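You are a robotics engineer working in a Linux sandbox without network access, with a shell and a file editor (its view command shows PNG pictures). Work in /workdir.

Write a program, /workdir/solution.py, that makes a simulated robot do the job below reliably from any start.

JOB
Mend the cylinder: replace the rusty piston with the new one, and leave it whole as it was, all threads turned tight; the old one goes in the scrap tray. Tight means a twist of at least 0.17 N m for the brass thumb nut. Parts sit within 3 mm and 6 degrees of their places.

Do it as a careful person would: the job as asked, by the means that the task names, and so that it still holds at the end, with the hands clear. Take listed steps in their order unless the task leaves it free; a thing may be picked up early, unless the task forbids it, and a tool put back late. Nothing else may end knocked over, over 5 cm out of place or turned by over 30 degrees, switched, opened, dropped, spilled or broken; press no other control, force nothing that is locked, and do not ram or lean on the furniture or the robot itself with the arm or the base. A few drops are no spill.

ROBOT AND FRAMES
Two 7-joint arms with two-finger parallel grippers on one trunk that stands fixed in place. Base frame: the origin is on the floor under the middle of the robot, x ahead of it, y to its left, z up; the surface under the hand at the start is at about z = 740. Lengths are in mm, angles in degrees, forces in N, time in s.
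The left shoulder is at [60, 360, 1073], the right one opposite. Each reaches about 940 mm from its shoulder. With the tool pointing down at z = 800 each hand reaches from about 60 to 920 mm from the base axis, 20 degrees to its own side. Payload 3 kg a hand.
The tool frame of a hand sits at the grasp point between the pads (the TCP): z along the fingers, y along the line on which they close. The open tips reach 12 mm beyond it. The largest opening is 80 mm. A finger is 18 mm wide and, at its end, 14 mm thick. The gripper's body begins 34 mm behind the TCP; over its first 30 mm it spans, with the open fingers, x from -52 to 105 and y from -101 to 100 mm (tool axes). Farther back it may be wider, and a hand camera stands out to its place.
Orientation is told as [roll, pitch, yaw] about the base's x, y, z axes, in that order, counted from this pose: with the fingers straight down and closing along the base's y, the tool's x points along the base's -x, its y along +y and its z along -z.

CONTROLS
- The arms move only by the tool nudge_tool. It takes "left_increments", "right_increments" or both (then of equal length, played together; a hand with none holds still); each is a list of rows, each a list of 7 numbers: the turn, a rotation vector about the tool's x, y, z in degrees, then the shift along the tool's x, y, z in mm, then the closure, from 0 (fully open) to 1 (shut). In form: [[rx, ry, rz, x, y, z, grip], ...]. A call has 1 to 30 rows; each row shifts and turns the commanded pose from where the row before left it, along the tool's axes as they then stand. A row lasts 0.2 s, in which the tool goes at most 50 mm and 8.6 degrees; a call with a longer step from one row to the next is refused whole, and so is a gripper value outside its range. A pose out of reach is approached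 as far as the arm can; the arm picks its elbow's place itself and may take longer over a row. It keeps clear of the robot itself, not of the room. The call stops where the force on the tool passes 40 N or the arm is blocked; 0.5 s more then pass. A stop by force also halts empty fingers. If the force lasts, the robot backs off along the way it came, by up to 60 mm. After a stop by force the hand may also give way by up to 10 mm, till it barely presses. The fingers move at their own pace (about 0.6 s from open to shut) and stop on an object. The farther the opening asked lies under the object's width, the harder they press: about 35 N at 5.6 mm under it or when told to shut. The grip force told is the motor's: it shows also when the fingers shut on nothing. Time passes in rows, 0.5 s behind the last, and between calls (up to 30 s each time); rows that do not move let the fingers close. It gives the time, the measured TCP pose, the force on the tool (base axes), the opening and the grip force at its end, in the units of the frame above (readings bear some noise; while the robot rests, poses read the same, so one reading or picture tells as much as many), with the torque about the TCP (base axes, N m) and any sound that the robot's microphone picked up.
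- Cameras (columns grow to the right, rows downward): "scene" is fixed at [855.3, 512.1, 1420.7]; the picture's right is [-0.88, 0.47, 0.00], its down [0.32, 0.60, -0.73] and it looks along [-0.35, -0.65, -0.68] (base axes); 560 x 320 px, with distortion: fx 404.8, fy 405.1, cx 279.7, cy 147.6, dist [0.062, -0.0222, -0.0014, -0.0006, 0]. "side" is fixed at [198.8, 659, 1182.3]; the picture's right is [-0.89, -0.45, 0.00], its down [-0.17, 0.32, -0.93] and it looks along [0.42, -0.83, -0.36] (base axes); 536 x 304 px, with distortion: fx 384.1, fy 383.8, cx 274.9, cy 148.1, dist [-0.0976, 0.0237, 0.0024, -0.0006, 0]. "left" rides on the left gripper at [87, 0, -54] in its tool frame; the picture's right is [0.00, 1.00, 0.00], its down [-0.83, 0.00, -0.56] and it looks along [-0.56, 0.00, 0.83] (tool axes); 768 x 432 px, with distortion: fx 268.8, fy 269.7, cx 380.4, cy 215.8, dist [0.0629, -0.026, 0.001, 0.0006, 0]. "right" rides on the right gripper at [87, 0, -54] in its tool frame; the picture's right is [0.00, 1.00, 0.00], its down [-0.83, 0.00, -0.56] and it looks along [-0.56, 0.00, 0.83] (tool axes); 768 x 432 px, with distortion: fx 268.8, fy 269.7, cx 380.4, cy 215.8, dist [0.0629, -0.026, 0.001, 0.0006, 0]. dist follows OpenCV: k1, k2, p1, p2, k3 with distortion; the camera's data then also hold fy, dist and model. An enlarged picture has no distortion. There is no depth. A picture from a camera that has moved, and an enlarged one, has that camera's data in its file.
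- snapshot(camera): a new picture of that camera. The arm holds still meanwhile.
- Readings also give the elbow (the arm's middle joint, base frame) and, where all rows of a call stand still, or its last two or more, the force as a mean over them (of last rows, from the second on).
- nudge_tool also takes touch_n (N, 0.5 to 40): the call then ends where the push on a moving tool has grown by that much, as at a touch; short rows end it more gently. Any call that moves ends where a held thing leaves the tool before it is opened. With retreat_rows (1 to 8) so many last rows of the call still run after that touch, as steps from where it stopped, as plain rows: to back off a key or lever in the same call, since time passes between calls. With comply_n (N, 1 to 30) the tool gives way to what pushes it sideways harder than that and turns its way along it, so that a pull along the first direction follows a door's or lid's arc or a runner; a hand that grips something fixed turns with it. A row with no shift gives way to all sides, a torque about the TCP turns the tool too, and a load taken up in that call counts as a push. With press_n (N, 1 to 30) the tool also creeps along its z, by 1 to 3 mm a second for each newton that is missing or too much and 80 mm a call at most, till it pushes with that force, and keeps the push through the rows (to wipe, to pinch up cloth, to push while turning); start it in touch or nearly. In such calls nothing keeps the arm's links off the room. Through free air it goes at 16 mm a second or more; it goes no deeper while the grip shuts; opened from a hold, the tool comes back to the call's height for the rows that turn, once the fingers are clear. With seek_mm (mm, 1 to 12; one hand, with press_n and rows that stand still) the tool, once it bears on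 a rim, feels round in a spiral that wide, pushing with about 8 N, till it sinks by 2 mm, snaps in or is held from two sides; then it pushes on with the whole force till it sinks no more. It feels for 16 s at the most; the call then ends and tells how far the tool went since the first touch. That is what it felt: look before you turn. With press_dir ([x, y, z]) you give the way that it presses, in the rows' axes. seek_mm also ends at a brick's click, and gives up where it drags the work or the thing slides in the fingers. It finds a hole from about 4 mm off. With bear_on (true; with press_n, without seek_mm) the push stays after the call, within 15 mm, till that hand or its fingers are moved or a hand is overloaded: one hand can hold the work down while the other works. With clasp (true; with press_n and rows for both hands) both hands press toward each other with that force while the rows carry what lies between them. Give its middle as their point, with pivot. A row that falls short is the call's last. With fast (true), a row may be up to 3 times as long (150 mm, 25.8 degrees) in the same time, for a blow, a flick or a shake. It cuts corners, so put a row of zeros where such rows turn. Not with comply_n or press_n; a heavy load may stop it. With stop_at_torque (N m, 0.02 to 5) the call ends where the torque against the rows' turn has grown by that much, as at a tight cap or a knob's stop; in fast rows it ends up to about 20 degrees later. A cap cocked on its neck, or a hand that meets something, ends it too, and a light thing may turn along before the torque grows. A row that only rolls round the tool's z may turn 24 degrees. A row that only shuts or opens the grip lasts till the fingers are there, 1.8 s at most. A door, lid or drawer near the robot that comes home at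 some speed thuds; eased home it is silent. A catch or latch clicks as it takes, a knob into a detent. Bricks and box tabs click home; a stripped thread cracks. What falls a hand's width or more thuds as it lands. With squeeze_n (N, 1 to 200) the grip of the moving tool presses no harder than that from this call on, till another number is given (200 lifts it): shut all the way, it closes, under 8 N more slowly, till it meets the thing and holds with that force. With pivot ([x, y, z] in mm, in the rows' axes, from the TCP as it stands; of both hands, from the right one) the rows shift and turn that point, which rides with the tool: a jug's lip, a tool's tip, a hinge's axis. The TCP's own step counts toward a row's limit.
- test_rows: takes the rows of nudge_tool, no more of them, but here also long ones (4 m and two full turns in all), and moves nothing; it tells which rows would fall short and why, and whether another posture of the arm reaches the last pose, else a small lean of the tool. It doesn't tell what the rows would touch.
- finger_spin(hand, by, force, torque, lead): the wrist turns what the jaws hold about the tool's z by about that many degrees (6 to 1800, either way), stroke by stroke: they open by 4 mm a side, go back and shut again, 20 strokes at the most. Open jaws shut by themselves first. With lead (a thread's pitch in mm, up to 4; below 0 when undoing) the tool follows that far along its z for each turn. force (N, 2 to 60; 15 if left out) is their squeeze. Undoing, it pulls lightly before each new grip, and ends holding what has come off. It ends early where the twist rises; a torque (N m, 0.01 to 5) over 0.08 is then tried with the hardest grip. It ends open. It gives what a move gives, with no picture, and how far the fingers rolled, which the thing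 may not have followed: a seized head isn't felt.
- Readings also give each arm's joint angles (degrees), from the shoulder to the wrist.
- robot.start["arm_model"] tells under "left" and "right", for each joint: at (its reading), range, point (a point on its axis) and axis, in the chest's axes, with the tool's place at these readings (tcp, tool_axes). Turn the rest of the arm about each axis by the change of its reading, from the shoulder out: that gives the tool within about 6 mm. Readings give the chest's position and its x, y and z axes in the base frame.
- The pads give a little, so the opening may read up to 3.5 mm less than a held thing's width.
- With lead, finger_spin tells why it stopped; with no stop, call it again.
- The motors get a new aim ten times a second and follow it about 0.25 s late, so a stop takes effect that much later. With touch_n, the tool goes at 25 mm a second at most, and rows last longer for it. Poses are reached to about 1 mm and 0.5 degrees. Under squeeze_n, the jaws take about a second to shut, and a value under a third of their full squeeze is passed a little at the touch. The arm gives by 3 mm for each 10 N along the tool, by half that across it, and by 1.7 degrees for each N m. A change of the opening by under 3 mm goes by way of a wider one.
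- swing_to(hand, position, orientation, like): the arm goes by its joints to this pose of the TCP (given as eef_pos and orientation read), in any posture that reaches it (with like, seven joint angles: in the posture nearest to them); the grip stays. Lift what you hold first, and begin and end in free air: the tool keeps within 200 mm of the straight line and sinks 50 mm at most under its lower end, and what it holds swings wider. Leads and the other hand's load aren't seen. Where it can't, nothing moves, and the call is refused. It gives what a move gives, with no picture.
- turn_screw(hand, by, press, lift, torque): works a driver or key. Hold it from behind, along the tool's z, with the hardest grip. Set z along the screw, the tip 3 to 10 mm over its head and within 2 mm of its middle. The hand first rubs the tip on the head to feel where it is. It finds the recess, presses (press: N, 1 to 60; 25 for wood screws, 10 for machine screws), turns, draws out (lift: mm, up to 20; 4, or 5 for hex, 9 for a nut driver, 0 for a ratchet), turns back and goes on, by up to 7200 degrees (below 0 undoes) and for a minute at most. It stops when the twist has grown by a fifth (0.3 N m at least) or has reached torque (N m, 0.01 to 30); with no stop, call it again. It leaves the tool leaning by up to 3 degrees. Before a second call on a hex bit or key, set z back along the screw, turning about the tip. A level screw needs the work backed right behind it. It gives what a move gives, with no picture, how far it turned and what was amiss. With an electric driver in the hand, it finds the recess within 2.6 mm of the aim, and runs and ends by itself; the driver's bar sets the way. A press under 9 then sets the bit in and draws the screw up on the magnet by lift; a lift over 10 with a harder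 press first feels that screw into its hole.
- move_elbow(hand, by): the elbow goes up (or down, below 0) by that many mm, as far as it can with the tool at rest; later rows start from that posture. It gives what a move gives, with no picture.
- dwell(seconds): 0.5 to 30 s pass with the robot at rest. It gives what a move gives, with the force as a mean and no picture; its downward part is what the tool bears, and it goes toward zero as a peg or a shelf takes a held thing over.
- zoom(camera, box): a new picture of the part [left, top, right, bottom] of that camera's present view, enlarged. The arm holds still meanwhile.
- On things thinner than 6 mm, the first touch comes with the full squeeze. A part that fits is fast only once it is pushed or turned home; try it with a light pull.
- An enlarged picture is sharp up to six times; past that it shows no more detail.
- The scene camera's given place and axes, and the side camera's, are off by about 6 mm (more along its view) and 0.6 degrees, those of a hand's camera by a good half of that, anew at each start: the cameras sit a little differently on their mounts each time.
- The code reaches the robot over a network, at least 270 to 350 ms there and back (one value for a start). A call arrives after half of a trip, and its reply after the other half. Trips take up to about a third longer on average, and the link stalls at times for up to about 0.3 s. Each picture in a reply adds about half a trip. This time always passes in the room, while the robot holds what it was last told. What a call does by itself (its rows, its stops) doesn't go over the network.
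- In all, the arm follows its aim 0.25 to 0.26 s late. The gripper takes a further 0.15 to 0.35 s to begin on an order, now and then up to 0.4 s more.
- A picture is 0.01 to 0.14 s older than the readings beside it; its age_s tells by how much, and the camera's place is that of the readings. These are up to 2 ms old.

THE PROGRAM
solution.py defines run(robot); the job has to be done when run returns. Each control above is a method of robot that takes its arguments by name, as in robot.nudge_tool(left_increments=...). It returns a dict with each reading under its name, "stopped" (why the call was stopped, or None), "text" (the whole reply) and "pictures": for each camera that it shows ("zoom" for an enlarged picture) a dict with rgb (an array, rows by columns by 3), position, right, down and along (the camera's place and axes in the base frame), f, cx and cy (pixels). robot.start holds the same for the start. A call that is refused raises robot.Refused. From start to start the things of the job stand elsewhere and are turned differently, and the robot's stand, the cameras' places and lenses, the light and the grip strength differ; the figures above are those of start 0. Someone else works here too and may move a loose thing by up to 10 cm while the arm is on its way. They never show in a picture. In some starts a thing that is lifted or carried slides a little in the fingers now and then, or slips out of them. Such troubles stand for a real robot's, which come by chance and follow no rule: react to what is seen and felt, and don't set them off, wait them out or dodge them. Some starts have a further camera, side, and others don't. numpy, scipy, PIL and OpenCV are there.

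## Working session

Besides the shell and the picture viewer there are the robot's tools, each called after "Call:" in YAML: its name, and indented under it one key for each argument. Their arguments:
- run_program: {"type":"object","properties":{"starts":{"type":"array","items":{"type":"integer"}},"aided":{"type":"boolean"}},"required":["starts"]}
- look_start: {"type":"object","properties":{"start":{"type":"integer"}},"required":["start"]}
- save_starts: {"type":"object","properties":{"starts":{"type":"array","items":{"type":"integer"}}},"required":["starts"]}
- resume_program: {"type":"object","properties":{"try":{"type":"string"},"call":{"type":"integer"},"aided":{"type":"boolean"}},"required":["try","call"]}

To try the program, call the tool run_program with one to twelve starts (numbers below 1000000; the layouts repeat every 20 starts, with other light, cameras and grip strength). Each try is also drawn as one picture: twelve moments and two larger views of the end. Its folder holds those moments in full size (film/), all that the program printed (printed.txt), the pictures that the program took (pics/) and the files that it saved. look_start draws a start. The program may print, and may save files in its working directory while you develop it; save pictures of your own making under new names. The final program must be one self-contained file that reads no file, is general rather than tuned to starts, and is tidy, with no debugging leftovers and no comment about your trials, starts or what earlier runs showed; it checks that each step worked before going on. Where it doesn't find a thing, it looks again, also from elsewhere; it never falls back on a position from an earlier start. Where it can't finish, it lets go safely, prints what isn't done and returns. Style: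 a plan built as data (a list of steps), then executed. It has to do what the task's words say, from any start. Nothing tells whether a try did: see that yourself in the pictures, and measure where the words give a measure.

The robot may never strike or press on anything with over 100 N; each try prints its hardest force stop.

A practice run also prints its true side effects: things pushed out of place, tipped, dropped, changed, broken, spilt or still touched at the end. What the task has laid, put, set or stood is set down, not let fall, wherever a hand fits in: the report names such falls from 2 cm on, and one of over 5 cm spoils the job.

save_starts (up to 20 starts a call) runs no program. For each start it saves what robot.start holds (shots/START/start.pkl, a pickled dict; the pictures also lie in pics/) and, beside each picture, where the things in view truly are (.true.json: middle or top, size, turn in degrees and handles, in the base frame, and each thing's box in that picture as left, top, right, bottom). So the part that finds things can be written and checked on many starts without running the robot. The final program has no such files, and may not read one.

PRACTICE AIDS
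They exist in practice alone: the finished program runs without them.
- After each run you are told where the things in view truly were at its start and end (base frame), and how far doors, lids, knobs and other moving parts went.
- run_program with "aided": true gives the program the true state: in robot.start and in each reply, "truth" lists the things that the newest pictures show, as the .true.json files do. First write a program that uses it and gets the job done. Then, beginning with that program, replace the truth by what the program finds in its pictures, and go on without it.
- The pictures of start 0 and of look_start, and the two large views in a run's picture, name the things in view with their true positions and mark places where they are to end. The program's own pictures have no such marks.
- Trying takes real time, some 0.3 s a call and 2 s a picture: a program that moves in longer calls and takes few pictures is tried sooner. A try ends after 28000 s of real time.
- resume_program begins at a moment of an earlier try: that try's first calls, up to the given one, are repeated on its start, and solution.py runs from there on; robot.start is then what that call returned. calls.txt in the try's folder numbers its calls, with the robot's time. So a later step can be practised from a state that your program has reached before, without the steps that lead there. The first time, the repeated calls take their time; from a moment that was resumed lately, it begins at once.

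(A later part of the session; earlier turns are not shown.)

```bash
cd /workdir && cat src/p4.py
```

```text
# ---------------------------------------------------------------- the bench

CELL = 4.0
GRID_X, GRID_Y = np.arange(200, 1050, CELL), np.arange(-750, 750, CELL)
GRID = np.stack(np.meshgrid(GRID_X, GRID_Y, [MAT_LEVEL], indexing="ij"), axis=-1)[:, :, 0]


def cells(points):
    """The indices of the grid cells under points."""
    indices = np.round((points[:, :2] - GRID[0, 0, :2]) / CELL).astype(int)
    return tuple(np.clip(indices, 0, np.subtract(GRID.shape[:2], 1)).T)


def columns(points):
    """Points with more below them, down to the table: what a hand meets on its way down."""
    return np.concatenate([points[points[:, 2] - drop > TABLE_LEVEL] - (0, 0, drop) for drop in range(0, 140, 20)])


class Bench:
    """What is known of the things on the table."""

    def __init__(self):
        self.nuts = [Thing(name, NUT, frame((side * STUD_OFFSET, 0, NUT_SEAT)), STUD_TOP - NUT_SEAT, True)
                     for name, side in (("first nut", -1), ("second nut", 1))]
        self.cover = Thing("cover", COVER, frame((0, 0, COVER_SEAT)), ROD_TOP - COVER_SEAT, True)
        self.tray = Thing("scrap tray", TRAY)
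        self.things = {thing.name: thing for thing in (
            *self.nuts, self.cover, self.tray,
            Thing("rusty piston", RUSTY_PISTON, frame((0, 0, PISTON_SEAT)), BARREL_TOP - PISTON_SEAT, True),
            Thing("new piston", NEW_PISTON, frame((0, 0, PISTON_SEAT)), BARREL_TOP - PISTON_SEAT))}
        self.cylinder = None
        self.mat_seen = np.zeros(GRID.shape[:2], np.uint8)
        self.mat, self.mat_half = None, None    # its x points away from the robot
        self.leaflet, self.leaflet_seen = None, 100.0   # its foot runs along y; the best view showed so much of it

    def pose_of(self, thing):
        return raised(self.cylinder @ thing.seat, thing.proud) if thing.fitted else thing.pose

    def others(self, thing):
        """The other things whose places are known, with their poses."""
        return [(other, self.pose_of(other)) for other in self.things.values()
                if other is not thing and self.pose_of(other) is not None]

    def look_alikes(self, thing):
        """The outlines of the other things of the same colour, a little widened."""
        return [apply(pose, 1.12 * (other.kind.hull - other.kind.middle) + other.kind.middle)
                for other, pose in self.others(thing)
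                if other.kind.colour == thing.kind.colour and (other.fitted or other.sure)]

    def patch_of(self, view, thing, pose, within):
        return view.patch_of(thing.kind, pose, within, self.look_alikes(thing))

    def beyond_mat(self, points):
        return (abs(apply(inverse(self.mat), points)[..., :2]) - self.mat_half).max(-1)

    def in_tray(self, point, margin=0.0):
        return bool(np.all(abs(apply(inverse(self.tray.pose), point)[:2]) < TRAY_HALF - margin))

    # ---- taking in views

    def take_in(self, view):
        """Bring everything up to date from a wide view; gives the loose things that it shows."""
        self.note_mat(view)
        if self.mat is not None and self.cylinder is None:
            self.cylinder = self.under_brass(view)
        if self.cylinder is None:
            return []
        self.note_cylinder(view, 4.0)
        self.note_leaflet(view)
        return [thing for thing in self.things.values() if not thing.fitted and self.note_thing(view, thing)]

    def note_mat(self, view):
        bare = view.sample(view.mask("mat"), GRID, 0.0) > 0.5
        self.mat_seen |= cv2.morphologyEx(bare.astype(np.uint8), cv2.MORPH_OPEN, np.ones((7, 7), np.uint8))
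        count, labels, stats, _ = cv2.connectedComponentsWithStats(self.mat_seen)
        pieces = [i for i in range(1, count) if stats[i, cv2.CC_STAT_AREA] * CELL ** 2 > 10000]
        if pieces:
            points = GRID[np.isin(labels, pieces)][:, :2]
            middle, _, angle = cv2.minAreaRect(points.astype(np.float32))
            self.mat = upright((*middle, MAT_LEVEL), nearest_angle(angle, 0, 90))
            self.mat_half = abs((points - middle) @ self.mat[:2, :2]).max(0)

    def note_leaflet(self, view):
        """Look behind the mat for the straight line where bare table gives way to paper."""
        gaps, alongs = np.arange(0, 220, 3.0), np.arange(-400, 400, 8.0)
        points = np.stack(np.meshgrid(gaps, alongs, [0.0], indexing="ij"), axis=-1)[:, :, 0]
        masks = [view.mask(colour) for colour in ("wood", "metal")]
        for yaw in np.arange(-15, 16, 1.5):
            edge = self.mat @ upright((self.mat_half[0], 0, TABLE_LEVEL - MAT_LEVEL), yaw)
            wood, paper = (view.sample(mask, apply(edge, points), 0.0) for mask in masks)
            lengths = 8.0 * (wood[:-3] * paper[3:]).sum(1)
            if lengths.max() > self.leaflet_seen:
                self.leaflet, self.leaflet_seen = edge @ frame((gaps[lengths.argmax()], 0, 0)), lengths.max()

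    def under_brass(self, view):
        """The rough pose of the whole cylinder, by its two nuts with the bush between them, or None."""
        height = MAT_LEVEL + NUT_SEAT + NUT.middle[2]
        patches = view.patches("brass", view.at_height((0, 0), height))
        brass = [view.at_height(patch.middle, height) for patch in patches]
        for one, bush, other in permutations(brass, 3):
            (x, y, _), middle = other - one, (one + other) / 2
            if (abs(np.hypot(x, y) - 2 * STUD_OFFSET) < 9 and np.linalg.norm(bush - middle) < 18
                    and self.beyond_mat(middle) < 0):
                return upright((*middle[:2], MAT_LEVEL), np.degrees(np.arctan2(y, x)))
        return None

    def cylinder_guesses(self, view):
        yield self.cylinder
        yield self.under_brass(view)
        yield search_plate(view, BASE_PLATE, GRID_X, GRID_Y, yaw_of(self.cylinder) + np.arange(-48, 49, 4))

    def note_cylinder(self, view, tolerance):
        """Check the cylinder's place by its base plate and follow it if it has moved; gives whether it was seen."""
        def fit(guess):
            cover = guess @ self.cover.seat if self.cover.fitted else self.cover.pose
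            return fit_plate(view, BASE_PLATE, guess, apply(cover, COVER.skin))

        fits = (fit(guess) for guess in self.cylinder_guesses(view) if guess is not None)
        pose = next((pose for pose in fits if pose is not None), None)
        if pose is None:
            return False
        before = self.cylinder
        yaw = nearest_angle(yaw_of(pose), yaw_of(before), 180)
        moved = max(apart(upright(pose[:3, 3], yaw) @ nut.seat, before @ nut.seat) for nut in self.nuts)
        share = 0.0 if moved < tolerance else 0.5 if moved < 3 else 1.0
        self.cylinder = upright(before[:3, 3] + share * (pose - before)[:3, 3],
                                yaw_of(before) + share * (yaw - yaw_of(before)))
        return True

    def note_thing(self, view, thing):
        """Follow a loose thing to the nearest patch that could be it; gives whether there is one."""
        kind, before = thing.kind, thing.pose
        if kind is not TRAY and before is not None and self.patch_of(view, thing, before, 8.0):
            return True
        found = [(pose, patch) for pose, patch in view.sightings(kind, self.look_alikes(thing))
                 if self.beyond_mat(pose[:3, 3]) < 70]
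        if kind is TRAY:
            poses = [pose for middle, patch in found for guess in (before, *middle @ TURNS[:12:3]) if guess is not None
                     and (pose := enclosing(kind, view, patch, guess)) is not None]
        elif before is None:
            poses = sorted((pose for pose, _ in found), key=lambda pose: self.beyond_mat(pose[:3, 3]))
        else:
            poses = [upright(pose[:3, 3], heading_of(before)) for pose, _ in found if apart(pose, before) < 130]
            poses.sort(key=lambda pose: apart(pose, before))
        if poses:
            thing.pose, thing.sure = poses[0], kind is TRAY
        return bool(poses)

    def cover_on_its_back(self, view, near, within):
        """The cover's pose near a point, taking it that its bush is hidden underneath; None if no plate shows there."""
        span = np.arange(-within - 70, within + 70, 2.0)
        cylinder = apply(self.cylinder, CYLINDER_SKIN)
        pose = search_plate(view, COVER_PLATE, near[0] + span, near[1] + span, but=[cylinder])
        if pose is not None and np.linalg.norm((pose[:3, 3] - near)[:2]) < within:
            return flipped(pose, COVER.holds[0].centre[2])
        return None

    def candidates(self, thing, views):
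        """Points where the last view and an earlier one agree on a patch that could be the thing; likeliest first."""
        kind, points = thing.kind, []
        *earlier, last = [[(view, patch) for patch in view.patches(kind.colour, view.at_height((0, 0), MAT_LEVEL),
                                                                   self.look_alikes(thing))] for view in views]
        for pair in product(sum(earlier, []), last):
            if apart(pair[0][0].pose, pair[1][0].pose) > 50:
                point = crossing(pair)
                matches = [view.match(patch, kind, frame(point - kind.middle)) for view, patch in pair]
                beyond = self.beyond_mat(point)
                if (all(distance < 3 + kind.middle[2] / 4 and 0.2 < share < 2.5 for distance, share in matches)
                        and beyond < 200 and TABLE_LEVEL - 10 < point[2] < MAT_LEVEL + (170 if beyond < 0 else 45)):
                    points.append(point)
        if thing.pose is None:
            return sorted(points, key=self.beyond_mat)
        plate = self.cover_on_its_back(views[-1], thing.pose[:3, 3], 250.0) if kind is COVER and earlier else None
        return (sorted(points, key=lambda point: np.linalg.norm((point - thing.pose[:3, 3])[:2]))
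                + ([] if plate is None else [plate[:3, 3]]))

    def sight_gap(self, thing, point, eye):
        """How narrowly the line of sight to a thing at a point misses the others."""
        offsets = columns(self.obstacles(thing)) - point
        return np.linalg.norm(np.cross(offsets[offsets[:, 2] > 0], unit(eye - point)), axis=1).min(initial=np.inf)

    def settle(self, thing, pose):
        """Record a measured pose, made exact where the thing rests level or sits on the cylinder."""
        if thing.kind is COVER and pose[:3, 0] @ thing.pose[:3, 0] < 0:
            pose = pose @ frame(turn=(0, 0, 180))
        offset = (inverse(self.cylinder @ thing.seat) @ pose)[:3, 3]
        thing.pose, thing.sure = pose, True
        if tilt_of(pose) < 10 and np.hypot(*offset[:2]) < 4 and offset[2] < thing.entry:
            thing.fitted, thing.proud = True, max(offset[2], 0.0)
        elif not 5 < tilt_of(pose) < 175:
            pose = upright(pose[:3, 3], heading_of(pose)) @ frame(turn=(180 * (tilt_of(pose) > 90), 0, 0))
            foot = apply(pose, thing.kind.skin)[:, 2].min()
            levels = (TABLE_LEVEL, MAT_LEVEL + TRAY_FLOOR * self.in_tray(pose[:3, 3]), MAT_LEVEL + BASE_TOP)
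            thing.pose = raised(pose, next((level - foot for level in levels if abs(level + 0.7 - foot) < 2.2), 0.0))

    def stands_on_mat(self, thing):
        return not thing.fitted and thing.sure and tilt_of(thing.pose) < 0.1 and abs(thing.pose[2, 3] - MAT_LEVEL) < 0.1

    # ---- room for the hand

    def before_leaflet(self, points):
        """How far points are, along the table, from where the leaflet may lean."""
        gap = self.mat_half[0] + LEAFLET_GAP - apply(inverse(self.mat), points)[..., 0]
        if self.leaflet is not None:
            gap = np.maximum(gap, -apply(inverse(self.leaflet), points)[..., 0])
        return gap + (points[..., 2] - TABLE_LEVEL) * np.tan(LEAFLET_SLOPE)

    def free_height(self, pose, depth):
        """The height from which a hand that hangs this deep under its TCP can go and turn anywhere near a place."""
        over_cylinder = MAT_LEVEL + ROD_TOP + 18 + depth
        gap = self.before_leaflet(np.array([*pose[:2, 3], over_cylinder + BODY_BEHIND])) - HAND_RADIUS - 10
        return over_cylinder + np.clip(-gap / np.tan(LEAFLET_SLOPE), 0, max(0, LEAFLET_TOP - over_cylinder - 15))

    def obstacles(self, but):
        """Points on the cylinder and on all things but one."""
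        return np.concatenate([apply(self.cylinder, CYLINDER_SKIN),
                               *(apply(pose, other.kind.skin) for other, pose in self.others(but))])

    def clear_heights(self, tools, load):
        """For each tool pose, the lowest height at which hand and load pass over everything, even after a slide."""
        relief = np.clip(MAT_LEVEL - self.before_leaflet(GRID) / np.tan(LEAFLET_SLOPE), MAT_LEVEL + 12, LEAFLET_TOP)
        obstacles = self.obstacles(load.thing)
        np.maximum.at(relief, cells(obstacles), obstacles[:, 2])
        relief = cv2.dilate(relief, np.ones((7, 7))) + 10
        skin = apply(load.grip, load.thing.kind.skin)
        body = np.r_[hand_points(load.hold.width), skin, skin + (0, 0, load.thing.kind.play)]
        lifts = [(relief[cells(points)] - points[:, 2]).max() for points in (apply(tool, body) for tool in tools)]
        return np.array(tools)[:, 2, 3] + lifts

    def leeway(self, tools, load):
        """For each tool pose, the gap between the open hand and the leaflet; 0 where it would meet the table."""
        corners = np.einsum("tij,bcj->tbci", tools[:, :3, :3], corners_of(hand_boxes(load.hold.opening)))
        corners += tools[:, None, None, :3, 3]
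        levels = np.where(self.beyond_mat(corners).min(2) < 6, MAT_LEVEL, TABLE_LEVEL)
        return self.before_leaflet(corners).min((1, 2)) * ((corners[..., 2].min(2) - levels).min(1) > 2)

    def parking(self, thing, arms):
        """Poses on bare mat for a thing: roomy, near the cylinder, on its own side of it and in reach of both arms."""
        radius = np.hypot(*thing.kind.skin[:, :2].T).max()
        spots = GRID[::5, ::5].reshape(-1, 3)
        room = np.minimum(CELL * cv2.distanceTransform(self.mat_seen, cv2.DIST_L2, 5)[::5, ::5].ravel(),
                          KDTree(self.obstacles(thing)[:, :2]).query(spots[:, :2])[0])
        spots, room = spots[room > radius + 8], room[room > radius + 8]
        far = np.max([np.linalg.norm((spots - arm.shoulder)[:, :2], axis=1) for arm in arms], axis=0)
        from_bore, from_seat = (np.linalg.norm((spots - pose[:3, 3])[:, :2], axis=1)
                                for pose in (self.cylinder, self.cylinder @ thing.seat))
        score = (abs(from_bore - 180) + 0.8 * (from_seat - from_bore)
                 + 3 * np.maximum(0, radius + 45 - room) + 0.7 * np.maximum(0, far - 740))
        return [upright(spot) for spot in spots[np.argsort(score)[:40]]]


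# ---------------------------------------------------------------- choosing hand, grip and place

HOVER = 55.0        # over a thing, for a last look at it
MOST_LEAN = 58.0
MEETING = (480.0, 0.0, 1050.0)     # the hands meet at this height, over bare mat near this point
STOPS = ("mat", "other hand", "mat, as it lies")   # for a load that cannot go straight to its place; the best first


def cheapest(options, work_out, enough):
    """The best (cost, result) from (cost, option) pairs, where work_out(option) gives a further cost and a result.

    The search ends once `enough` options have proved possible.
    """
    best = (np.inf, None)
    for cost, option in sorted(options, key=lambda pair: pair[0]):
        if cost >= best[0] or enough == 0:
            break
        more, result = work_out(option)
        enough -= bool(np.isfinite(more))
        if cost + more < best[0]:
            best = (cost + more, result)
    return best


def ways_to_hold(thing, holds, leans, exact=False):
    """(cost, load) pairs, with the earlier holds the cheaper."""
    def attitudes(hold):
        if hold.on_boss:
            return product(range(0, 360, 30), [0])
        return product([0] if thing.kind.is_round else [0, 180], leans)

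    return [(0.5 * rank, Load(thing, hold, hold.grip(*attitude), exact))
            for rank, hold in enumerate(holds) for attitude in attitudes(hold)]


class Planner:
    """Works out, for the bench as it is now, how a thing gets to a place."""

    def __init__(self, bench, arms, thing, tried):
        self.bench, self.arms, self.thing = bench, arms, thing
        self.tried = tried      # (arm, tool pose) pairs that did not work out
        self.obstacles = columns(bench.obstacles(thing))
        self.spots = bench.parking(thing, arms)
        self.takings = {}       # for each arm, the (cost, load) pairs with which it could take the thing over

    def goals(self, place):
        if place == "cylinder":
            return [self.bench.cylinder @ self.thing.seat]
        if place == "tray":
            floor = raised(self.bench.tray.pose, TRAY_FLOOR)
            return [floor] + [floor @ frame((-45 * side, 0, 19.5), (0, 90 * side, 0)) for side in (1, -1)]
        if place == "mat, as it lies":
            pose = frame(turn=turn_of(self.thing.pose))
            skin = apply(pose, self.thing.kind.skin)
            foot = frame((*skin[:, :2].mean(0), skin[:, 2].min()))
            return [spot @ turn @ inverse(foot) @ pose for spot in self.spots[:4] for turn in TURNS[::2]]
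        return self.spots

    def best_tool(self, arm, load, poses, any_turn, tips=(0,), wound=0.0, near=None):
        """The cost of the best tool pose that has the load at one of these poses, and that tool pose.

        The load may be tipped about its y by any of the angles `tips`. Turning away from the pose `near` costs extra.
        """
        boxes, passes = hand_boxes(load.hold.opening), {}   # whether the hand passes the thing itself, by its slant

        def crowding(option):
            tool, leeway = option
            back, slant = inverse(tool), tuple(tool[2].round(2))
            if slant not in passes:
                skin = columns(apply(tool @ load.grip, self.thing.kind.skin))
                passes[slant] = load.hold.on_boss or gap_to(boxes, apply(back, skin)) > 2
            room = passes[slant] and min(leeway, gap_to(boxes, apply(back, self.obstacles)))
            if room < 1:
                return np.inf, None
            again = sum(apart(tool, pose) < 15 and turned(tool, pose) < 25 for by, pose in self.tried if by is arm)
            return max(0, 25 - room) / 12 + 1.5 * again, tool

        turns = TURNS if any_turn else TURNS[:1]
        tipped = np.array([frame(turn=(0, tip, 0)) @ inverse(load.grip) for tip in tips])
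        tools = np.reshape(poses, (-1, 1, 1, 4, 4)) @ turns[:, None] @ tipped
        ranks = np.arange(len(poses))[:, None, None]
        costs = 0.05 * ranks + np.abs(tips) / 4 + lean_of(tools) / 10 + arm.strain(tools, wound)
        if near is not None:
            costs += abs(nearest_angle(tool_yaw(tools) - tool_yaw(near), 0)) / 80
        possible = np.isfinite(costs) & (lean_of(tools) < MOST_LEAN) & (arm.overreach(raised(tools, 2 * HOVER)) < 0)
        options = zip(costs[possible], tools[possible], self.bench.leeway(tools[possible], load))
        return cheapest([(cost, (tool, leeway)) for cost, tool, leeway in options if leeway > 1], crowding, 30)

    def delivery(self, arm, load, place, near=None):
        """The cost of bringing a load to a place, and the tool's pose there."""
        kind = self.thing.kind
        if place == "other hand":
            return self.meeting(arm, load)
        if place == "cylinder" and not load.exact:
            return np.inf, None
        if place == "cylinder" and kind is NUT:
            return self.best_tool(arm, load, self.goals(place), True, wound=ROLL_STROKE / 2)
        if place == "cylinder":
            return self.best_tool(arm, load, self.goals(place), kind.is_round, near=near)
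        tips = (0, -12, 12) if place == "mat" and not load.exact else (0,)
        return self.best_tool(arm, load, self.goals(place), place != "mat, as it lies", tips, near=near)

    def meeting(self, giver, load):
        """The cost of passing a load on so that it can be stood on the mat; both tool poses and the new load."""
        kind, options = self.thing.kind, []
        taker = next(arm for arm in self.arms if arm is not giver)
        skin = hand_points(load.hold.opening, load.hold.width, 14.0)
        spot = raised(min(self.spots, key=lambda spot: apart(spot, frame(MEETING))), MEETING[2] - MAT_LEVEL)
        if taker not in self.takings:
            self.takings[taker] = [(cost + self.delivery(taker, taken, "mat")[0], taken)
                                   for cost, taken in ways_to_hold(self.thing, kind.holds, kind.leans)]
        for (cost, taken), turn in product(self.takings[taker], TURNS if kind.is_round else TURNS[:1]):
            across = load.grip @ turn @ inverse(taken.grip)     # the taker's tool in the giver's frame
            if cost < np.inf and tilt_of(across) > 60 and not (load.hold.on_boss or taken.hold.on_boss):
                tools = spot @ frame(turn=(giver.side * tilt_of(across) / 2, 0, 0)) @ TURNS @ FINGERS_DOWN
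                skews = np.linalg.norm(tools[:, :3, :3] @ across[:3, 2] - tools[:, :3, 2] * (1, -1, 1), axis=1)
                tools, skews = tools[skews < 0.25], skews[skews < 0.25]
                costs = cost + tilt_of(across) / 30 + 3 * skews + giver.strain(tools) + taker.strain(tools @ across)
                options += [(total, (tool, tool @ across, taken)) for total, tool in zip(costs, tools)]

        def crowding(option):
            tool, other, taken = option
            points = apply(inverse(other) @ tool, skin)
            room = min(gap_to(hand_boxes(taken.hold.opening, taken.hold.width), points + (0, 0, back))
                       for back in (0, 20, 40))
            return max(0, 20 - room) / 6 if room > 2 else np.inf, option
        return cheapest(options, crowding, 30)

    def pick(self, place, at_work):
        """The arm, load and tool pose with which the thing is best started on its way to a place, or None."""
        thing, kind, pose = self.thing, self.thing.kind, self.bench.pose_of(self.thing)
        plain = ways_to_hold(thing, kind.holds[:1], kind.leans, exact=True) if tilt_of(pose) < 0.1 else []
        if thing.fitted and kind is NUT:
            pose = raised(pose, THREAD_LENGTH - thing.proud)
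        loose = [] if thing.fitted else ways_to_hold(thing, kind.holds, range(-180, 180, 5))
        wound = 100.0 * (kind is NUT and place == "cylinder")
        for ways in (plain, loose):
            options = []
            for arm, (cost, load) in product(self.arms, ways):
                taking, tool = self.best_tool(arm, load, [pose], kind.is_round, wound=wound * load.exact)
                options.append((cost + taking + (arm is not at_work), (arm, load, tool)))
            for to in (place, *STOPS) if ways is loose else (place, "mat"):
                _, choice = cheapest(options, lambda option: (self.delivery(*option[:2], to)[0], option), 10)
                if choice:
                    return choice
        return None
```

```bash
cd /workdir && sed -n 1,320p src/p5.py
```

```text
# ---------------------------------------------------------------- the work

LOOKOUTS = ((420, 0, 1100), (420, 260, 1080), (420, -260, 1080), (560, 120, 1030), (560, -140, 1030), (300, 0, 1100))
CALIBRATION_VIEWS = ((0, 1000, 0), (0, 940, 110), (-65, 915, 0), (65, 915, 0), (0, 940, -110))  # turn, height, aside
TURNING_SQUEEZE, FULL_SQUEEZE = 25.0, 200.0
SNUG_TWIST, TIGHT_TWIST = 0.15, 0.27
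OVER_BUSH = MAT_LEVEL + 115.5   # the lowest TCP at which fingers that turn a nut pass over the cover's bush
SHORT_OF_SEAT = 50.0            # by this angle a nut is left until its fellow is down too
MOST_STROKES = 16


class Job:
    """The skills. Each starts from whatever state things are in, so it can be tried again."""

    def __init__(self, robot):
        self.arms = [Arm(robot, name) for name in ("left", "right")]
        self.arm = None     # the one at work; the other rests out of its way
        self.bench = Bench()
        self.tried = []     # the arms and tool poses that the present step has tried

    @property
    def load(self):
        return self.arm.load if self.arm else None

    def planner(self, thing):
        return Planner(self.bench, self.arms, thing, self.tried)

    # ---- getting about

    def use(self, arm):
        for other in self.arms:
            if other is not arm:
                other.go_to_rest()
        self.arm = arm

    def use_nearest(self, point):
        """Keep the arm at work if it has a load or reaches a point with ease, else take the nearer one."""
        tool = tool_pose(point, 0)
        if not self.load and (self.arm is None or self.arm.overreach(tool) > -30):
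            self.use(min(self.arms, key=lambda arm: arm.overreach(tool)))

    def free_height(self, tool):
        points = corners_of(hand_boxes(self.arm.opening)).reshape(-1, 3)
        if self.load:
            points = np.r_[points, apply(self.load.grip, self.load.thing.kind.skin)]
        return self.bench.free_height(tool, -(points @ tool[2, :3]).min())

    def travel(self, target):
        """Go up, across over everything, and down to a pose."""
        if not self.load and abs(self.arm.swivel) > MOST_SWIVEL:
            self.arm.unknot()
        ends = (self.arm.pose, target)
        height = max(map(self.free_height, ends))
        self.arm.move(*[raised(pose, height - pose[2, 3]) for pose in ends if pose[2, 3] < height - 2], target)

    def skim(self, target):
        """Carry the load to a pose or over it, no higher than it must be to pass the things on its way."""
        arm = self.arm
        path = arm.path([raised(target, arm.pose[2, 3] - target[2, 3])], 20.0)
        least = self.bench.clear_heights(path, self.load)
        least[[0, -1]] = np.maximum(least[[0, -1]], (arm.pose[2, 3], target[2, 3]))
        hill = np.minimum(np.maximum.accumulate(least), np.maximum.accumulate(least[::-1])[::-1])
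        rows_off = abs(np.subtract.outer(range(len(path)), range(len(path))))
        ramps = (hill - 22.0 * np.maximum(rows_off - 1, 0)).max(1)
        arm.glide([raised(pose, height - pose[2, 3])
                   for pose, height in zip([path[0], *path, path[-1]], [ramps[0], *ramps, least[-1]])], 31.0)

    def viewpoint(self, point, turn, height, aside=0.0):
        """The tool pose from which the camera looks at a point, or as near to that as the arm reaches."""
        arm = self.arm
        tool = tool_pose((0, 0, height), arm.bearing(point) + turn)
        for _ in range(2):
            camera = tool @ arm.mount
            aim = camera[:3, 3] + camera[:3, 2] * (point[2] - camera[2, 3]) / camera[2, 2]
            tool[:2, 3] += (point - aim + aside * tool[:3, 1])[:2]
            tool[2, 3] = max(height, self.free_height(tool))
        return arm.within_reach(tool)

    # ---- looking

    def wide_views(self, near=None):
        """Views from one place after another, first round a pose if one is given."""
        for turn in (-40, 40, 0, -90, 90, 150) if near is not None else ():
            point = np.array([*near[:2, 3], MAT_LEVEL])
            self.use_nearest(point)
            self.travel(self.viewpoint(point, turn * self.arm.side, OVER_THINGS))
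            yield self.arm.look()
        for position in LOOKOUTS:
            self.use_nearest(position)
            self.arm.rise(OVER_THINGS)
            self.arm.move(tool_pose(position, 0))
            yield self.arm.look()

    def survey(self):
        """Look round until the cylinder and the tray have been seen."""
        if not any(self.bench.tray in self.bench.take_in(view) for view in self.wide_views()):
            raise Setback("the cylinder and the tray are not both in sight")

    def overview(self):
        """Look over the whole mat; gives the loose things in sight."""
        self.travel(self.viewpoint(self.bench.cylinder[:3, 3], 0, OVER_THINGS))
        return self.bench.take_in(self.arm.look())

    def find(self, thing):
        """Search for a loose thing and measure how it stands or lies."""
        views, ruled_out = [], []
        for view in self.wide_views(thing.pose):
            views.append(view)
            self.bench.note_leaflet(view)
            for point in self.bench.candidates(thing, views):
                if all(np.linalg.norm(point - other) > 20 for other in ruled_out):
                    pose = self.examine(thing, point)
                    if pose is not None:
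                        return self.bench.settle(thing, pose)
                    ruled_out.append(point)
        raise Setback(f"the {thing.name} is nowhere to be seen")

    def examine(self, thing, point):
        """The thing's pose from the three clearest close views of a point; None if it is not there."""
        bench, kind, views = self.bench, thing.kind, []
        radius = np.linalg.norm(kind.skin - kind.middle, axis=1).max()
        self.use_nearest(point)
        turns = self.arm.side * np.array([-50, 0, 50, 90, -90, 130, 170])
        tools = [self.viewpoint(point, turn, point[2] + 120) for turn in turns]
        tools.sort(key=lambda tool: -min(16.0, bench.sight_gap(thing, point, (tool @ self.arm.mount)[:3, 3])))
        for tool in tools[:3]:
            self.travel(tool)
            views.append(self.arm.look(point + lathe((0.8 * radius, 0)), 22.0))
        seen = [(view, bench.patch_of(view, thing, frame(point - kind.middle), 20.0)) for view in views]
        seen = [(view, patch) for view, patch in seen if patch]
        if kind is COVER and not seen:
            plates = [pose for view in views if (pose := bench.cover_on_its_back(view, point, 12.0)) is not None]
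            return fit_cover(views, plates[1], (4, 4, 4, 14, 7, 3)) if len(plates) >= 2 else None
        return measure(kind, seen) if len(seen) >= 2 else None

    def locate(self, thing):
        """From just over a thing's place, make sure that it is there and measure it once more."""
        bench, kind, pose = self.bench, thing.kind, None
        if thing.fitted:
            return self.locate_cylinder()
        view = self.arm.look(apply(thing.pose, kind.skin if kind is COVER else kind.hull), 18.0)
        if kind is COVER and tilt_of(thing.pose) > 90:
            pose = thing.pose if cover_shows([view], thing.pose, 2.5) else None
        elif patch := bench.patch_of(view, thing, thing.pose, 12.0):
            pose, miss = fit_outline(kind, [(view, patch)], thing.pose, (20, 20, 0, 0, 0, 0), axes=np.eye(4))
            pose = pose if miss < (0.7 if tilt_of(pose) < 0.1 else 1.5) else None
        if pose is None:
            thing.sure = False
            raise Setback(f"the {thing.name} is not as it was last seen")
        plate = fit_plate(view, COVER_PLATE, pose) if kind is COVER and bench.stands_on_mat(thing) else None
        thing.pose = pose if plate is None else upright(pose[:3, 3], yaw_of(plate))

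    def locate_cylinder(self):
        """Make sure of the cylinder's place by its base plate, or else by the bush of the cover on it."""
        bench, before, cover = self.bench, self.bench.cylinder, self.bench.cover
        view = self.arm.look(apply(before, slab(*BASE_PLATE[:2], (BASE_PLATE[2], ROD_TOP - 30))), 12.0)
        seen = bench.note_cylinder(view, 1.0) or cover.fitted and bench.patch_of(view, cover, bench.pose_of(cover), 2.5)
        if not seen or apart(before, bench.cylinder) > 10:
            raise Setback("the cylinder is not where it was last seen")

    def see_grip(self):
        """The load's pose in the tool's frame, as the camera makes it out."""
        arm, load, kind = self.arm, self.load, self.load.thing.kind
        view = arm.look(apply(arm.pose @ load.seen, kind.hull), 18.0)
        tool = view.given @ inverse(arm.mount)
        patch = self.bench.patch_of(view, load.thing, tool @ load.seen, 30.0)
        for spread in ((0.5, 0.5, 2, 0, 1.5, 0), (3, 0.5, 10, 0, 20, 0)) if patch else ():
            pose, miss = fit_outline(kind, [(view, patch)], tool @ load.seen, spread, axes=tool)
            if miss < 0.5:
                return inverse(tool) @ pose
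        load.exact = False
        raise Setback(f"the {load.thing.name} does not sit in the fingers as it should")

    def check_grip(self, first=False):
        """Allow for it if the load has slid in the fingers; at the first look, a little is the camera's own error."""
        load = self.load
        if not load.exact or load.thing.kind is RUSTY_PISTON:
            return
        seen = self.see_grip()
        before, now = (apply(inverse(self.arm.mount) @ grip, load.thing.kind.middle) for grip in (load.seen, seen))
        if np.linalg.norm(np.cross(before, unit(now))) > (1.5 if first else 0.7) or turned(load.seen, seen) > 3:
            load.exact = apart(load.seen, seen) < 12 and turned(load.seen, seen) < 8
            load.grip, load.seen = load.grip @ inverse(load.seen) @ seen, seen
        elif first:
            load.seen = seen
        if not load.exact:
            raise Setback(f"the {load.thing.name} slid in the fingers")

    # ---- handling

    def take(self, thing, place):
        """Get a thing into a hand that can bring it to a place, by way of the mat if need be."""
        if self.load and self.load.thing is not thing:
            self.set_down("mat")
        if self.load and self.load.exact:
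            self.overview()
        for _ in range(4):
            if not self.load:
                in_sight = self.overview()
                if not thing.fitted and not (thing.sure and thing in in_sight):
                    self.find(thing)
                self.pick_up(thing, place)
            planner = self.planner(thing)
            stop = next((to for to in (place, *STOPS) if planner.delivery(self.arm, self.load, to)[0] < np.inf), "mat")
            if stop == "other hand":
                self.hand_over()
                stop = "mat"
            if stop == place:
                return
            self.set_down(stop)
        raise Setback(f"no hand can bring the {thing.name} to the {place}")

    def reach_for(self, thing, hold, tool):
        """Bring the open jaws round a thing."""
        arm, before = self.arm, self.bench.pose_of(thing)
        self.tried.append((arm, tool))
        if abs(arm.opening - hold.opening) > 1.5:
            arm.set_jaws(hold.opening)
        self.travel(raised(tool, HOVER))
        self.locate(thing)
        arm.approach(self.bench.pose_of(thing) @ inverse(before) @ tool)

    def pick_up(self, thing, place):
        choice = self.planner(thing).pick(place, self.arm)
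        if choice is None:
            self.make_room(thing)
            thing.sure = False
            raise Setback(f"no hand can get at the {thing.name}")
        arm, load, tool = choice
        self.use(arm)
        self.reach_for(thing, load.hold, tool)
        if thing.fitted and thing.kind is NUT:
            self.unscrew(thing)
        else:
            arm.set_jaws(0, squeeze_n=FULL_SQUEEZE)
            self.check_width(thing, load.hold)
            load.grip[[0, 2], 3] = (inverse(arm.pose) @ self.bench.pose_of(thing))[[0, 2], 3]
        self.lift(load)

    def lift(self, load):
        """Draw a gripped thing clear of its place; put it back if it catches there or is left hanging by its edge."""
        arm, thing = self.arm, load.thing
        start, grip, was_fitted = arm.pose, load.grip, thing.fitted
        clear = raised(start, thing.entry + 6 - thing.proud) if was_fitted else raised(withdrawn(start, 7), 2)
        arm.load, load.seen = load, grip
        thing.pose, thing.fitted, thing.sure = start @ grip, False, True
        caught = all(arm.creep(clear, 9.0, 3.0) for _ in range(3))
        if not caught:
            self.check_grip(first=True)
        if caught or not was_fitted and apart(load.grip, grip) > 4:
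            arm.creep(start, 4.0, 2.0)
            self.let_go()
            thing.fitted, thing.sure = was_fitted, False
            raise Setback(f"the {thing.name} does not come away with the fingers")

    def make_room(self, thing):
        """Move the nearest part that stands beside a thing to a roomier place."""
        bench, pose = self.bench, self.bench.pose_of(thing)
        for other, _ in sorted(bench.others(thing), key=lambda pair: apart(pair[1], pose)):
            if (other is not bench.tray and bench.stands_on_mat(other) and apart(other.pose, pose) < 110
                    and self.planner(other).pick("mat", self.arm)):
                self.pick_up(other, "mat")
                return self.set_down("mat")

    def check_width(self, thing, hold):
        if abs(self.arm.opening - hold.width) > 2.5:
            thing.sure = False
            raise Setback(f"the fingers missed the {thing.name}")

    def let_go(self):
        load, self.arm.load = self.load, None
        self.arm.set_jaws(load.hold.opening)

    def hand_over(self):
        """Pass the load to the other hand, in a grip with which it can be stood on the mat."""
        giver, load = self.arm, self.load
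        _, meeting = self.planner(load.thing).meeting(giver, load)
        if meeting is None:
            raise Setback(f"the hands cannot pass on the {load.thing.name}")
        tool, other, taken = meeting
        taker = next(arm for arm in self.arms if arm is not giver)
        outposts = {arm: frame((0, -60 * arm.side, 0)) @ withdrawn(pose, 170)
                    for arm, pose in ((giver, tool), (taker, other))}
        standing = {arm: tool_pose(pose[:3, 3], tool_yaw(pose)) for arm, pose in outposts.items()}
        self.travel(standing[giver])
        try:
            taker.set_jaws(taken.hold.opening)
            taker.move(standing[taker], outposts[taker])
            giver.move(outposts[giver], tool)
            other = giver.pose @ inverse(tool) @ other
            taker.move(withdrawn(other, 45))
            taker.approach(other)
            taker.set_jaws(0, squeeze_n=FULL_SQUEEZE)
            if abs(taker.opening - taken.hold.width) > 2.5:
                raise Setback(f"the {taker.name} hand missed the {load.thing.name}")
            self.let_go()
            self.arm, taker.load = taker, taken
        finally:
            for arm in sorted(self.arms, key=lambda arm: arm.load is not None):
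                if not arm.load:
                    arm.set_jaws(max(load.hold.opening, taken.hold.opening))
                arm.move(withdrawn(arm.pose, 45), outposts[arm], standing[arm])
            self.use(self.arm)

    def carry(self, place, height):
        """Bring the load's foot at least to this height over a place; gives the pose that it is to have there."""
        load = self.load
        _, tool = self.planner(load.thing).delivery(self.arm, load, place, self.arm.pose)
        if tool is None:
            raise Setback(f"the {self.arm.name} hand cannot bring the {load.thing.name} to the {place}")
        self.tried.append((self.arm, tool))
        self.skim(raised(tool, height - apply(tool @ load.grip, load.thing.kind.skin)[:, 2].min()))
        return tool @ load.grip

    def set_down(self, place):
        """Put the load down on the mat or in the tray."""
        arm, load, thing, bench = self.arm, self.load, self.load.thing, self.bench
        goal = self.carry(place, MAT_LEVEL)
        if place == "tray" and not (bench.note_thing(arm.look(), bench.tray)
                                    and bench.in_tray(apply(goal, (0, 0, 45)), 40)):
```

```bash
cd /workdir && sed -n 320,604p src/p5.py
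```

```text
                                    and bench.in_tray(apply(goal, (0, 0, 45)), 40)):
            raise Setback("the tray is not where it was last seen")
        self.check_grip()
        tool = goal @ inverse(load.grip)
        touched = arm.creep(raised(tool, 10), 4.0, 4.0) or arm.creep(raised(tool, -18), 3.0, 1.5)
        early = arm.pose[2, 3] - tool[2, 3]
        load.exact = load.exact and touched and place == "mat" and early < 6
        if not touched or early > thing.kind.play + 7:
            raise Setback(f"the {thing.name} did not touch down where it should")
        self.let_go()
        if load.exact:
            thing.pose = upright((*thing.pose[:2, 3], MAT_LEVEL), yaw_of(thing.pose))
        thing.sure = load.exact
        arm.rise(arm.pose[2, 3] + HOVER)

    def insert(self):
        """Lower the load into its place on the cylinder; a nut comes to rest on the start of its thread."""
        def height():
            return (arm.pose @ load.grip)[2, 3] - MAT_LEVEL - seat[2, 3]

        arm, load, thing, bench = self.arm, self.load, self.load.thing, self.bench
        seat = inverse(bench.cylinder) @ self.carry("cylinder", MAT_LEVEL + ROD_TOP + 18)
        self.locate_cylinder()
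        self.check_grip()
        proud = THREAD_LENGTH if thing.kind is NUT else 0.0
        arm.approach(raised(bench.cylinder @ seat @ inverse(load.grip), thing.entry + 4))
        arm.creep(raised(arm.pose, proud - 4 - height()), 5.0, 1.5)
        try:
            for remedy in (self.check_grip, arm.feel_for_hole, self.check_grip, arm.feel_for_hole):
                if height() > proud + 2.5:
                    remedy()
            if height() > proud + 2.5:
                raise Setback(f"the {thing.name} does not go into its place")
        except Setback:
            arm.creep(raised(arm.pose, thing.entry + 10 - height()), 15.0)
            raise
        thing.fitted, thing.proud, arm.load = True, proud, None

    # ---- turning a nut

    def over_nut(self, nut, yaw):
        x, y, z = apply(self.bench.pose_of(nut), NUT.hull.max(0) * (0, 0, 1))
        return tool_pose((x, y, max(z, OVER_BUSH)), yaw)

    def wind_up(self, nut, way, sink=0.0):
        """Open the jaws, roll back for a new stroke and centre on the nut."""
        arm = self.arm
        arm.play([arm.row(shift=(0, 0, sink))] + arm.jaw_rows(NUT.holds[0].opening)
                 + arm.roll_rows(-way * arm.roll_room(-way)))
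        arm.approach(self.over_nut(nut, tool_yaw(arm.pose)))

    def turn(self, nut, angle, pace, squeeze, then=(), **options):
        """Grip a nut and turn it clockwise; gives how far the hand went and whether the twist stopped it."""
        arm, before = self.arm, self.arm.yaw()
        gripping = arm.jaw_rows(0) if arm.closure < 1 else []
        stopped = arm.play(gripping + arm.roll_rows(angle, pace) + [arm.row(shift=(0, 0, z)) for z in then],
                           squeeze_n=squeeze, **options)
        self.check_width(nut, NUT.holds[0])
        angle = before - arm.yaw()
        nut.proud = min(THREAD_LENGTH, nut.proud - THREAD_PITCH * angle / 360)
        return angle, "torque grew" in (stopped or "")

    def unscrew(self, nut):
        """Turn a nut back, stroke by stroke, until a light pull shows that it is free."""
        arm, pull = self.arm, 0.0
        for _ in range(MOST_STROKES):
            self.wind_up(nut, -1, pull)
            angle = arm.roll_room(-1)
            pull = 3.0 if nut.proud + THREAD_PITCH * angle / 360 > THREAD_LENGTH else 0.0
            self.turn(nut, -angle, 24.0, TURNING_SQUEEZE, then=(-pull, 0, 0, 0) if pull else ())
            if pull and arm.force[2] > -2:
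                arm.play([arm.row(shift=(0, 0, -1.5))] + [arm.row()] * 3, squeeze_n=FULL_SQUEEZE)
                if arm.force[2] > -2:
                    return
        raise Setback(f"the {nut.name} does not come off")

    def screw_down(self, nut, angle, pace, squeeze):
        """Turn a nut down, stroke by stroke, by an angle or until it is snug; gives how far it went."""
        arm, done = self.arm, 0.0
        for _ in range(MOST_STROKES):
            if arm.roll_room(1) < 30:
                self.wind_up(nut, 1)
            stroke, snug = self.turn(nut, min(angle - done, arm.roll_room(1)), pace, squeeze, stop_at_torque=SNUG_TWIST)
            done += stroke
            if snug or done > angle - 8:
                return done
        raise Setback(f"the {nut.name} does not turn down")

    def reach_for_nut(self, nut):
        """Bring the open jaws round a nut on its stud, with room to turn it either way."""
        self.use_nearest(self.bench.pose_of(nut)[:3, 3])
        self.reach_for(nut, NUT.holds[0], self.over_nut(nut, self.arm.middle_yaw(self.over_nut(nut, 0)) + 60))

    def leave_nut(self, nut):
        """Let go of a nut and look down on it; gives how far over its seat it is."""
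        arm, pose = self.arm, self.bench.pose_of(nut)
        arm.set_jaws(NUT.holds[0].opening)
        arm.rise(arm.pose[2, 3] + HOVER)
        view = arm.look(apply(pose, NUT.hull), 14.0)
        patch = self.bench.patch_of(view, nut, pose, 10.0)
        if patch is None:
            raise Setback(f"the {nut.name} does not show on its stud")
        return nut.proud + fit_outline(NUT, [(view, patch)], pose, (0.2, 0.2, 10, 0, 0, 0))[0][2, 3] - pose[2, 3]

    # ---- the steps

    def calibrate(self):
        """Find how the hand cameras really sit, and the cylinder's exact place, from views of the two nuts."""
        bench, seen, miss = self.bench, [], np.inf
        if bench.cylinder is None:
            self.survey()
        for arm in sorted(self.arms, key=lambda arm: arm is not self.arm):
            self.use(arm)
            for turn, height, aside in CALIBRATION_VIEWS:
                self.travel(self.viewpoint(apply(bench.cylinder, (0, 0, NUT_SEAT + 10)), turn, height, aside))
                view = arm.look(np.concatenate([apply(bench.pose_of(nut), NUT.hull) for nut in bench.nuts]), 20.0)
                patches = [(view.patch_of(NUT, bench.pose_of(nut), 18.0), nut) for nut in bench.nuts]
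                seen += [(arm.name, view, patch, nut) for patch, nut in patches if patch]
                if len(seen) >= 2:
                    corrections, bench.cylinder, miss = fit_cameras(seen, bench.cylinder)
                    for each in self.arms:
                        each.correction = corrections.get(each.name, np.eye(4))
        if len(seen) < 12 or miss > 0.35:
            for arm in self.arms:
                arm.correction = np.eye(4)
            bench.cylinder = None
            raise Setback("the views of the nuts do not agree")

    def find_spare(self, name):
        self.overview()
        self.find(self.bench.things[name])

    def set_aside(self, name):
        thing = self.bench.things[name]
        if not (self.load or thing.fitted or thing.sure):
            self.find(thing)
        if self.load or not self.bench.stands_on_mat(thing):
            self.take(thing, "mat")
            self.set_down("mat")
            self.locate(thing) if thing.sure else self.find(thing)
        if thing.fitted or thing.pose[2, 3] > MAT_LEVEL + 30:
            raise Setback(f"the {name} is not on the mat")

    def scrap(self, name):
        bench, thing = self.bench, self.bench.things[name]
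        if not (self.load or thing.fitted or thing.sure):
            self.find(thing)
        if self.load or not bench.in_tray(bench.pose_of(thing)[:3, 3]) or self.planner(thing).pick("tray", self.arm):
            self.take(thing, "tray")
            self.set_down("tray")
            self.find(thing)
        if thing.fitted or not bench.in_tray(thing.pose[:3, 3]):
            raise Setback(f"the {name} is not in the tray")

    def fit(self, name):
        thing = self.bench.things[name]
        self.take(thing, "cylinder")
        opening = self.load.hold.opening
        self.insert()
        self.arm.set_jaws(opening)
        self.arm.rise(self.free_height(self.arm.pose))

    def screw_on(self, name):
        """Run a nut down to just short of the cover, which one nut alone would tilt."""
        nut = self.bench.things[name]
        self.take(nut, "cylinder")
        self.insert()
        self.screw_down(nut, 360 * THREAD_LENGTH / THREAD_PITCH - SHORT_OF_SEAT, 24.0, TURNING_SQUEEZE)
        proud = self.leave_nut(nut)
        if proud > 2.0:
            nut.proud = proud
            raise Setback(f"the {name} stopped short of the cover")

    def seat_cover(self):
        """Draw the cover down flat: one nut is eased back until the other meets it after a short turn."""
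        first, second = self.bench.nuts
        for _ in range(4):
            self.reach_for_nut(first)
            self.screw_down(first, 720.0, 4.0, FULL_SQUEEZE)
            self.turn(first, -25.0, 8.0, FULL_SQUEEZE)
            self.leave_nut(first)
            self.reach_for_nut(second)
            angle = self.screw_down(second, 720.0, 4.0, FULL_SQUEEZE)
            self.leave_nut(second)
            if angle < 130:
                return
        raise Setback("the cover does not come down flat")

    def tighten(self, name):
        """Turn a nut on in small steps until it bears the full twist."""
        nut, twists = self.bench.things[name], [0.0]
        self.reach_for_nut(nut)
        while np.mean(twists[-2:]) < TIGHT_TWIST and len(twists) < 45:
            self.turn(nut, 2.0, 2.0, FULL_SQUEEZE)
            twists.append(self.arm.twist)
        if abs(self.leave_nut(nut)) > 2.5 or np.mean(twists[-2:]) < TIGHT_TWIST:
            raise Setback(f"the {name} is not tight yet")

    def stand_clear(self):
        self.use(None)

    def recover(self, afresh=False):
        """After a setback: open fingers without a load and ease the arms; to start afresh, put a load down."""
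        arm = self.arm
        if arm is None or self.bench.cylinder is None:
            return
        if not arm.load and arm.closure > 0.99:
            arm.set_jaws(min(80.0, arm.opening + 9))
        for each in self.arms:
            if each.stuck:
                each.unknot()
        self.use(arm)
        if not arm.load:
            arm.rise(self.free_height(arm.pose))
        elif afresh:
            self.set_down("mat")

    def put_load_away(self):
        """Stand the load on the mat, or failing that lower it on to whatever is under it."""
        try:
            if self.load:
                self.set_down("mat")
        finally:
            if self.load:
                self.arm.creep(raised(self.arm.pose, TABLE_LEVEL - self.arm.pose[2, 3]), 4.0, 3.0)
                self.let_go()

    def give_up(self):
        """Put down whatever is held and take the hands away."""
        for action in (self.recover, self.put_load_away, self.stand_clear):
            try:
                action()
            except Exception as trouble:
                print(f"While stopping: {trouble}")


@dataclass(frozen=True)
class Step:
    words: str
    skill: callable
    subjects: tuple = ()


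PLAN = [
    Step("find the cylinder and the tray", Job.survey),
    Step("calibrate the hand cameras", Job.calibrate),
    Step("find the new piston", Job.find_spare, ("new piston",)),
    Step("take off the first nut", Job.set_aside, ("first nut",)),
    Step("take off the second nut", Job.set_aside, ("second nut",)),
    Step("take off the cover", Job.set_aside, ("cover",)),
    Step("put the rusty piston in the tray", Job.scrap, ("rusty piston",)),
    Step("fit the new piston", Job.fit, ("new piston",)),
    Step("fit the cover", Job.fit, ("cover",)),
    Step("screw on the first nut", Job.screw_on, ("first nut",)),
    Step("screw on the second nut", Job.screw_on, ("second nut",)),
    Step("draw the cover down flat", Job.seat_cover),
    Step("tighten the first nut", Job.tighten, ("first nut",)),
    Step("tighten the second nut", Job.tighten, ("second nut",)),
    Step("take the hands away", Job.stand_clear),
]
ATTEMPTS = 10


def carry_out(job, step):
    """Try a step until it works; gives whether it did."""
    job.tried.clear()
    for attempt in range(ATTEMPTS):
        try:
            if attempt:
                job.recover(afresh=attempt % 3 == 0)
            step.skill(job, *step.subjects)
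            return True
        except Exception as setback:
            print(f"Setback while trying to {step.words}: {setback}.")
    return False


def run(robot):
    job = Job(robot)
    for index, step in enumerate(PLAN):
        if not carry_out(job, step):
            job.give_up()
            print("Not done: " + "; ".join(later.words for later in PLAN[index:]) + ".")
            return
    print("The cylinder is mended.")
```

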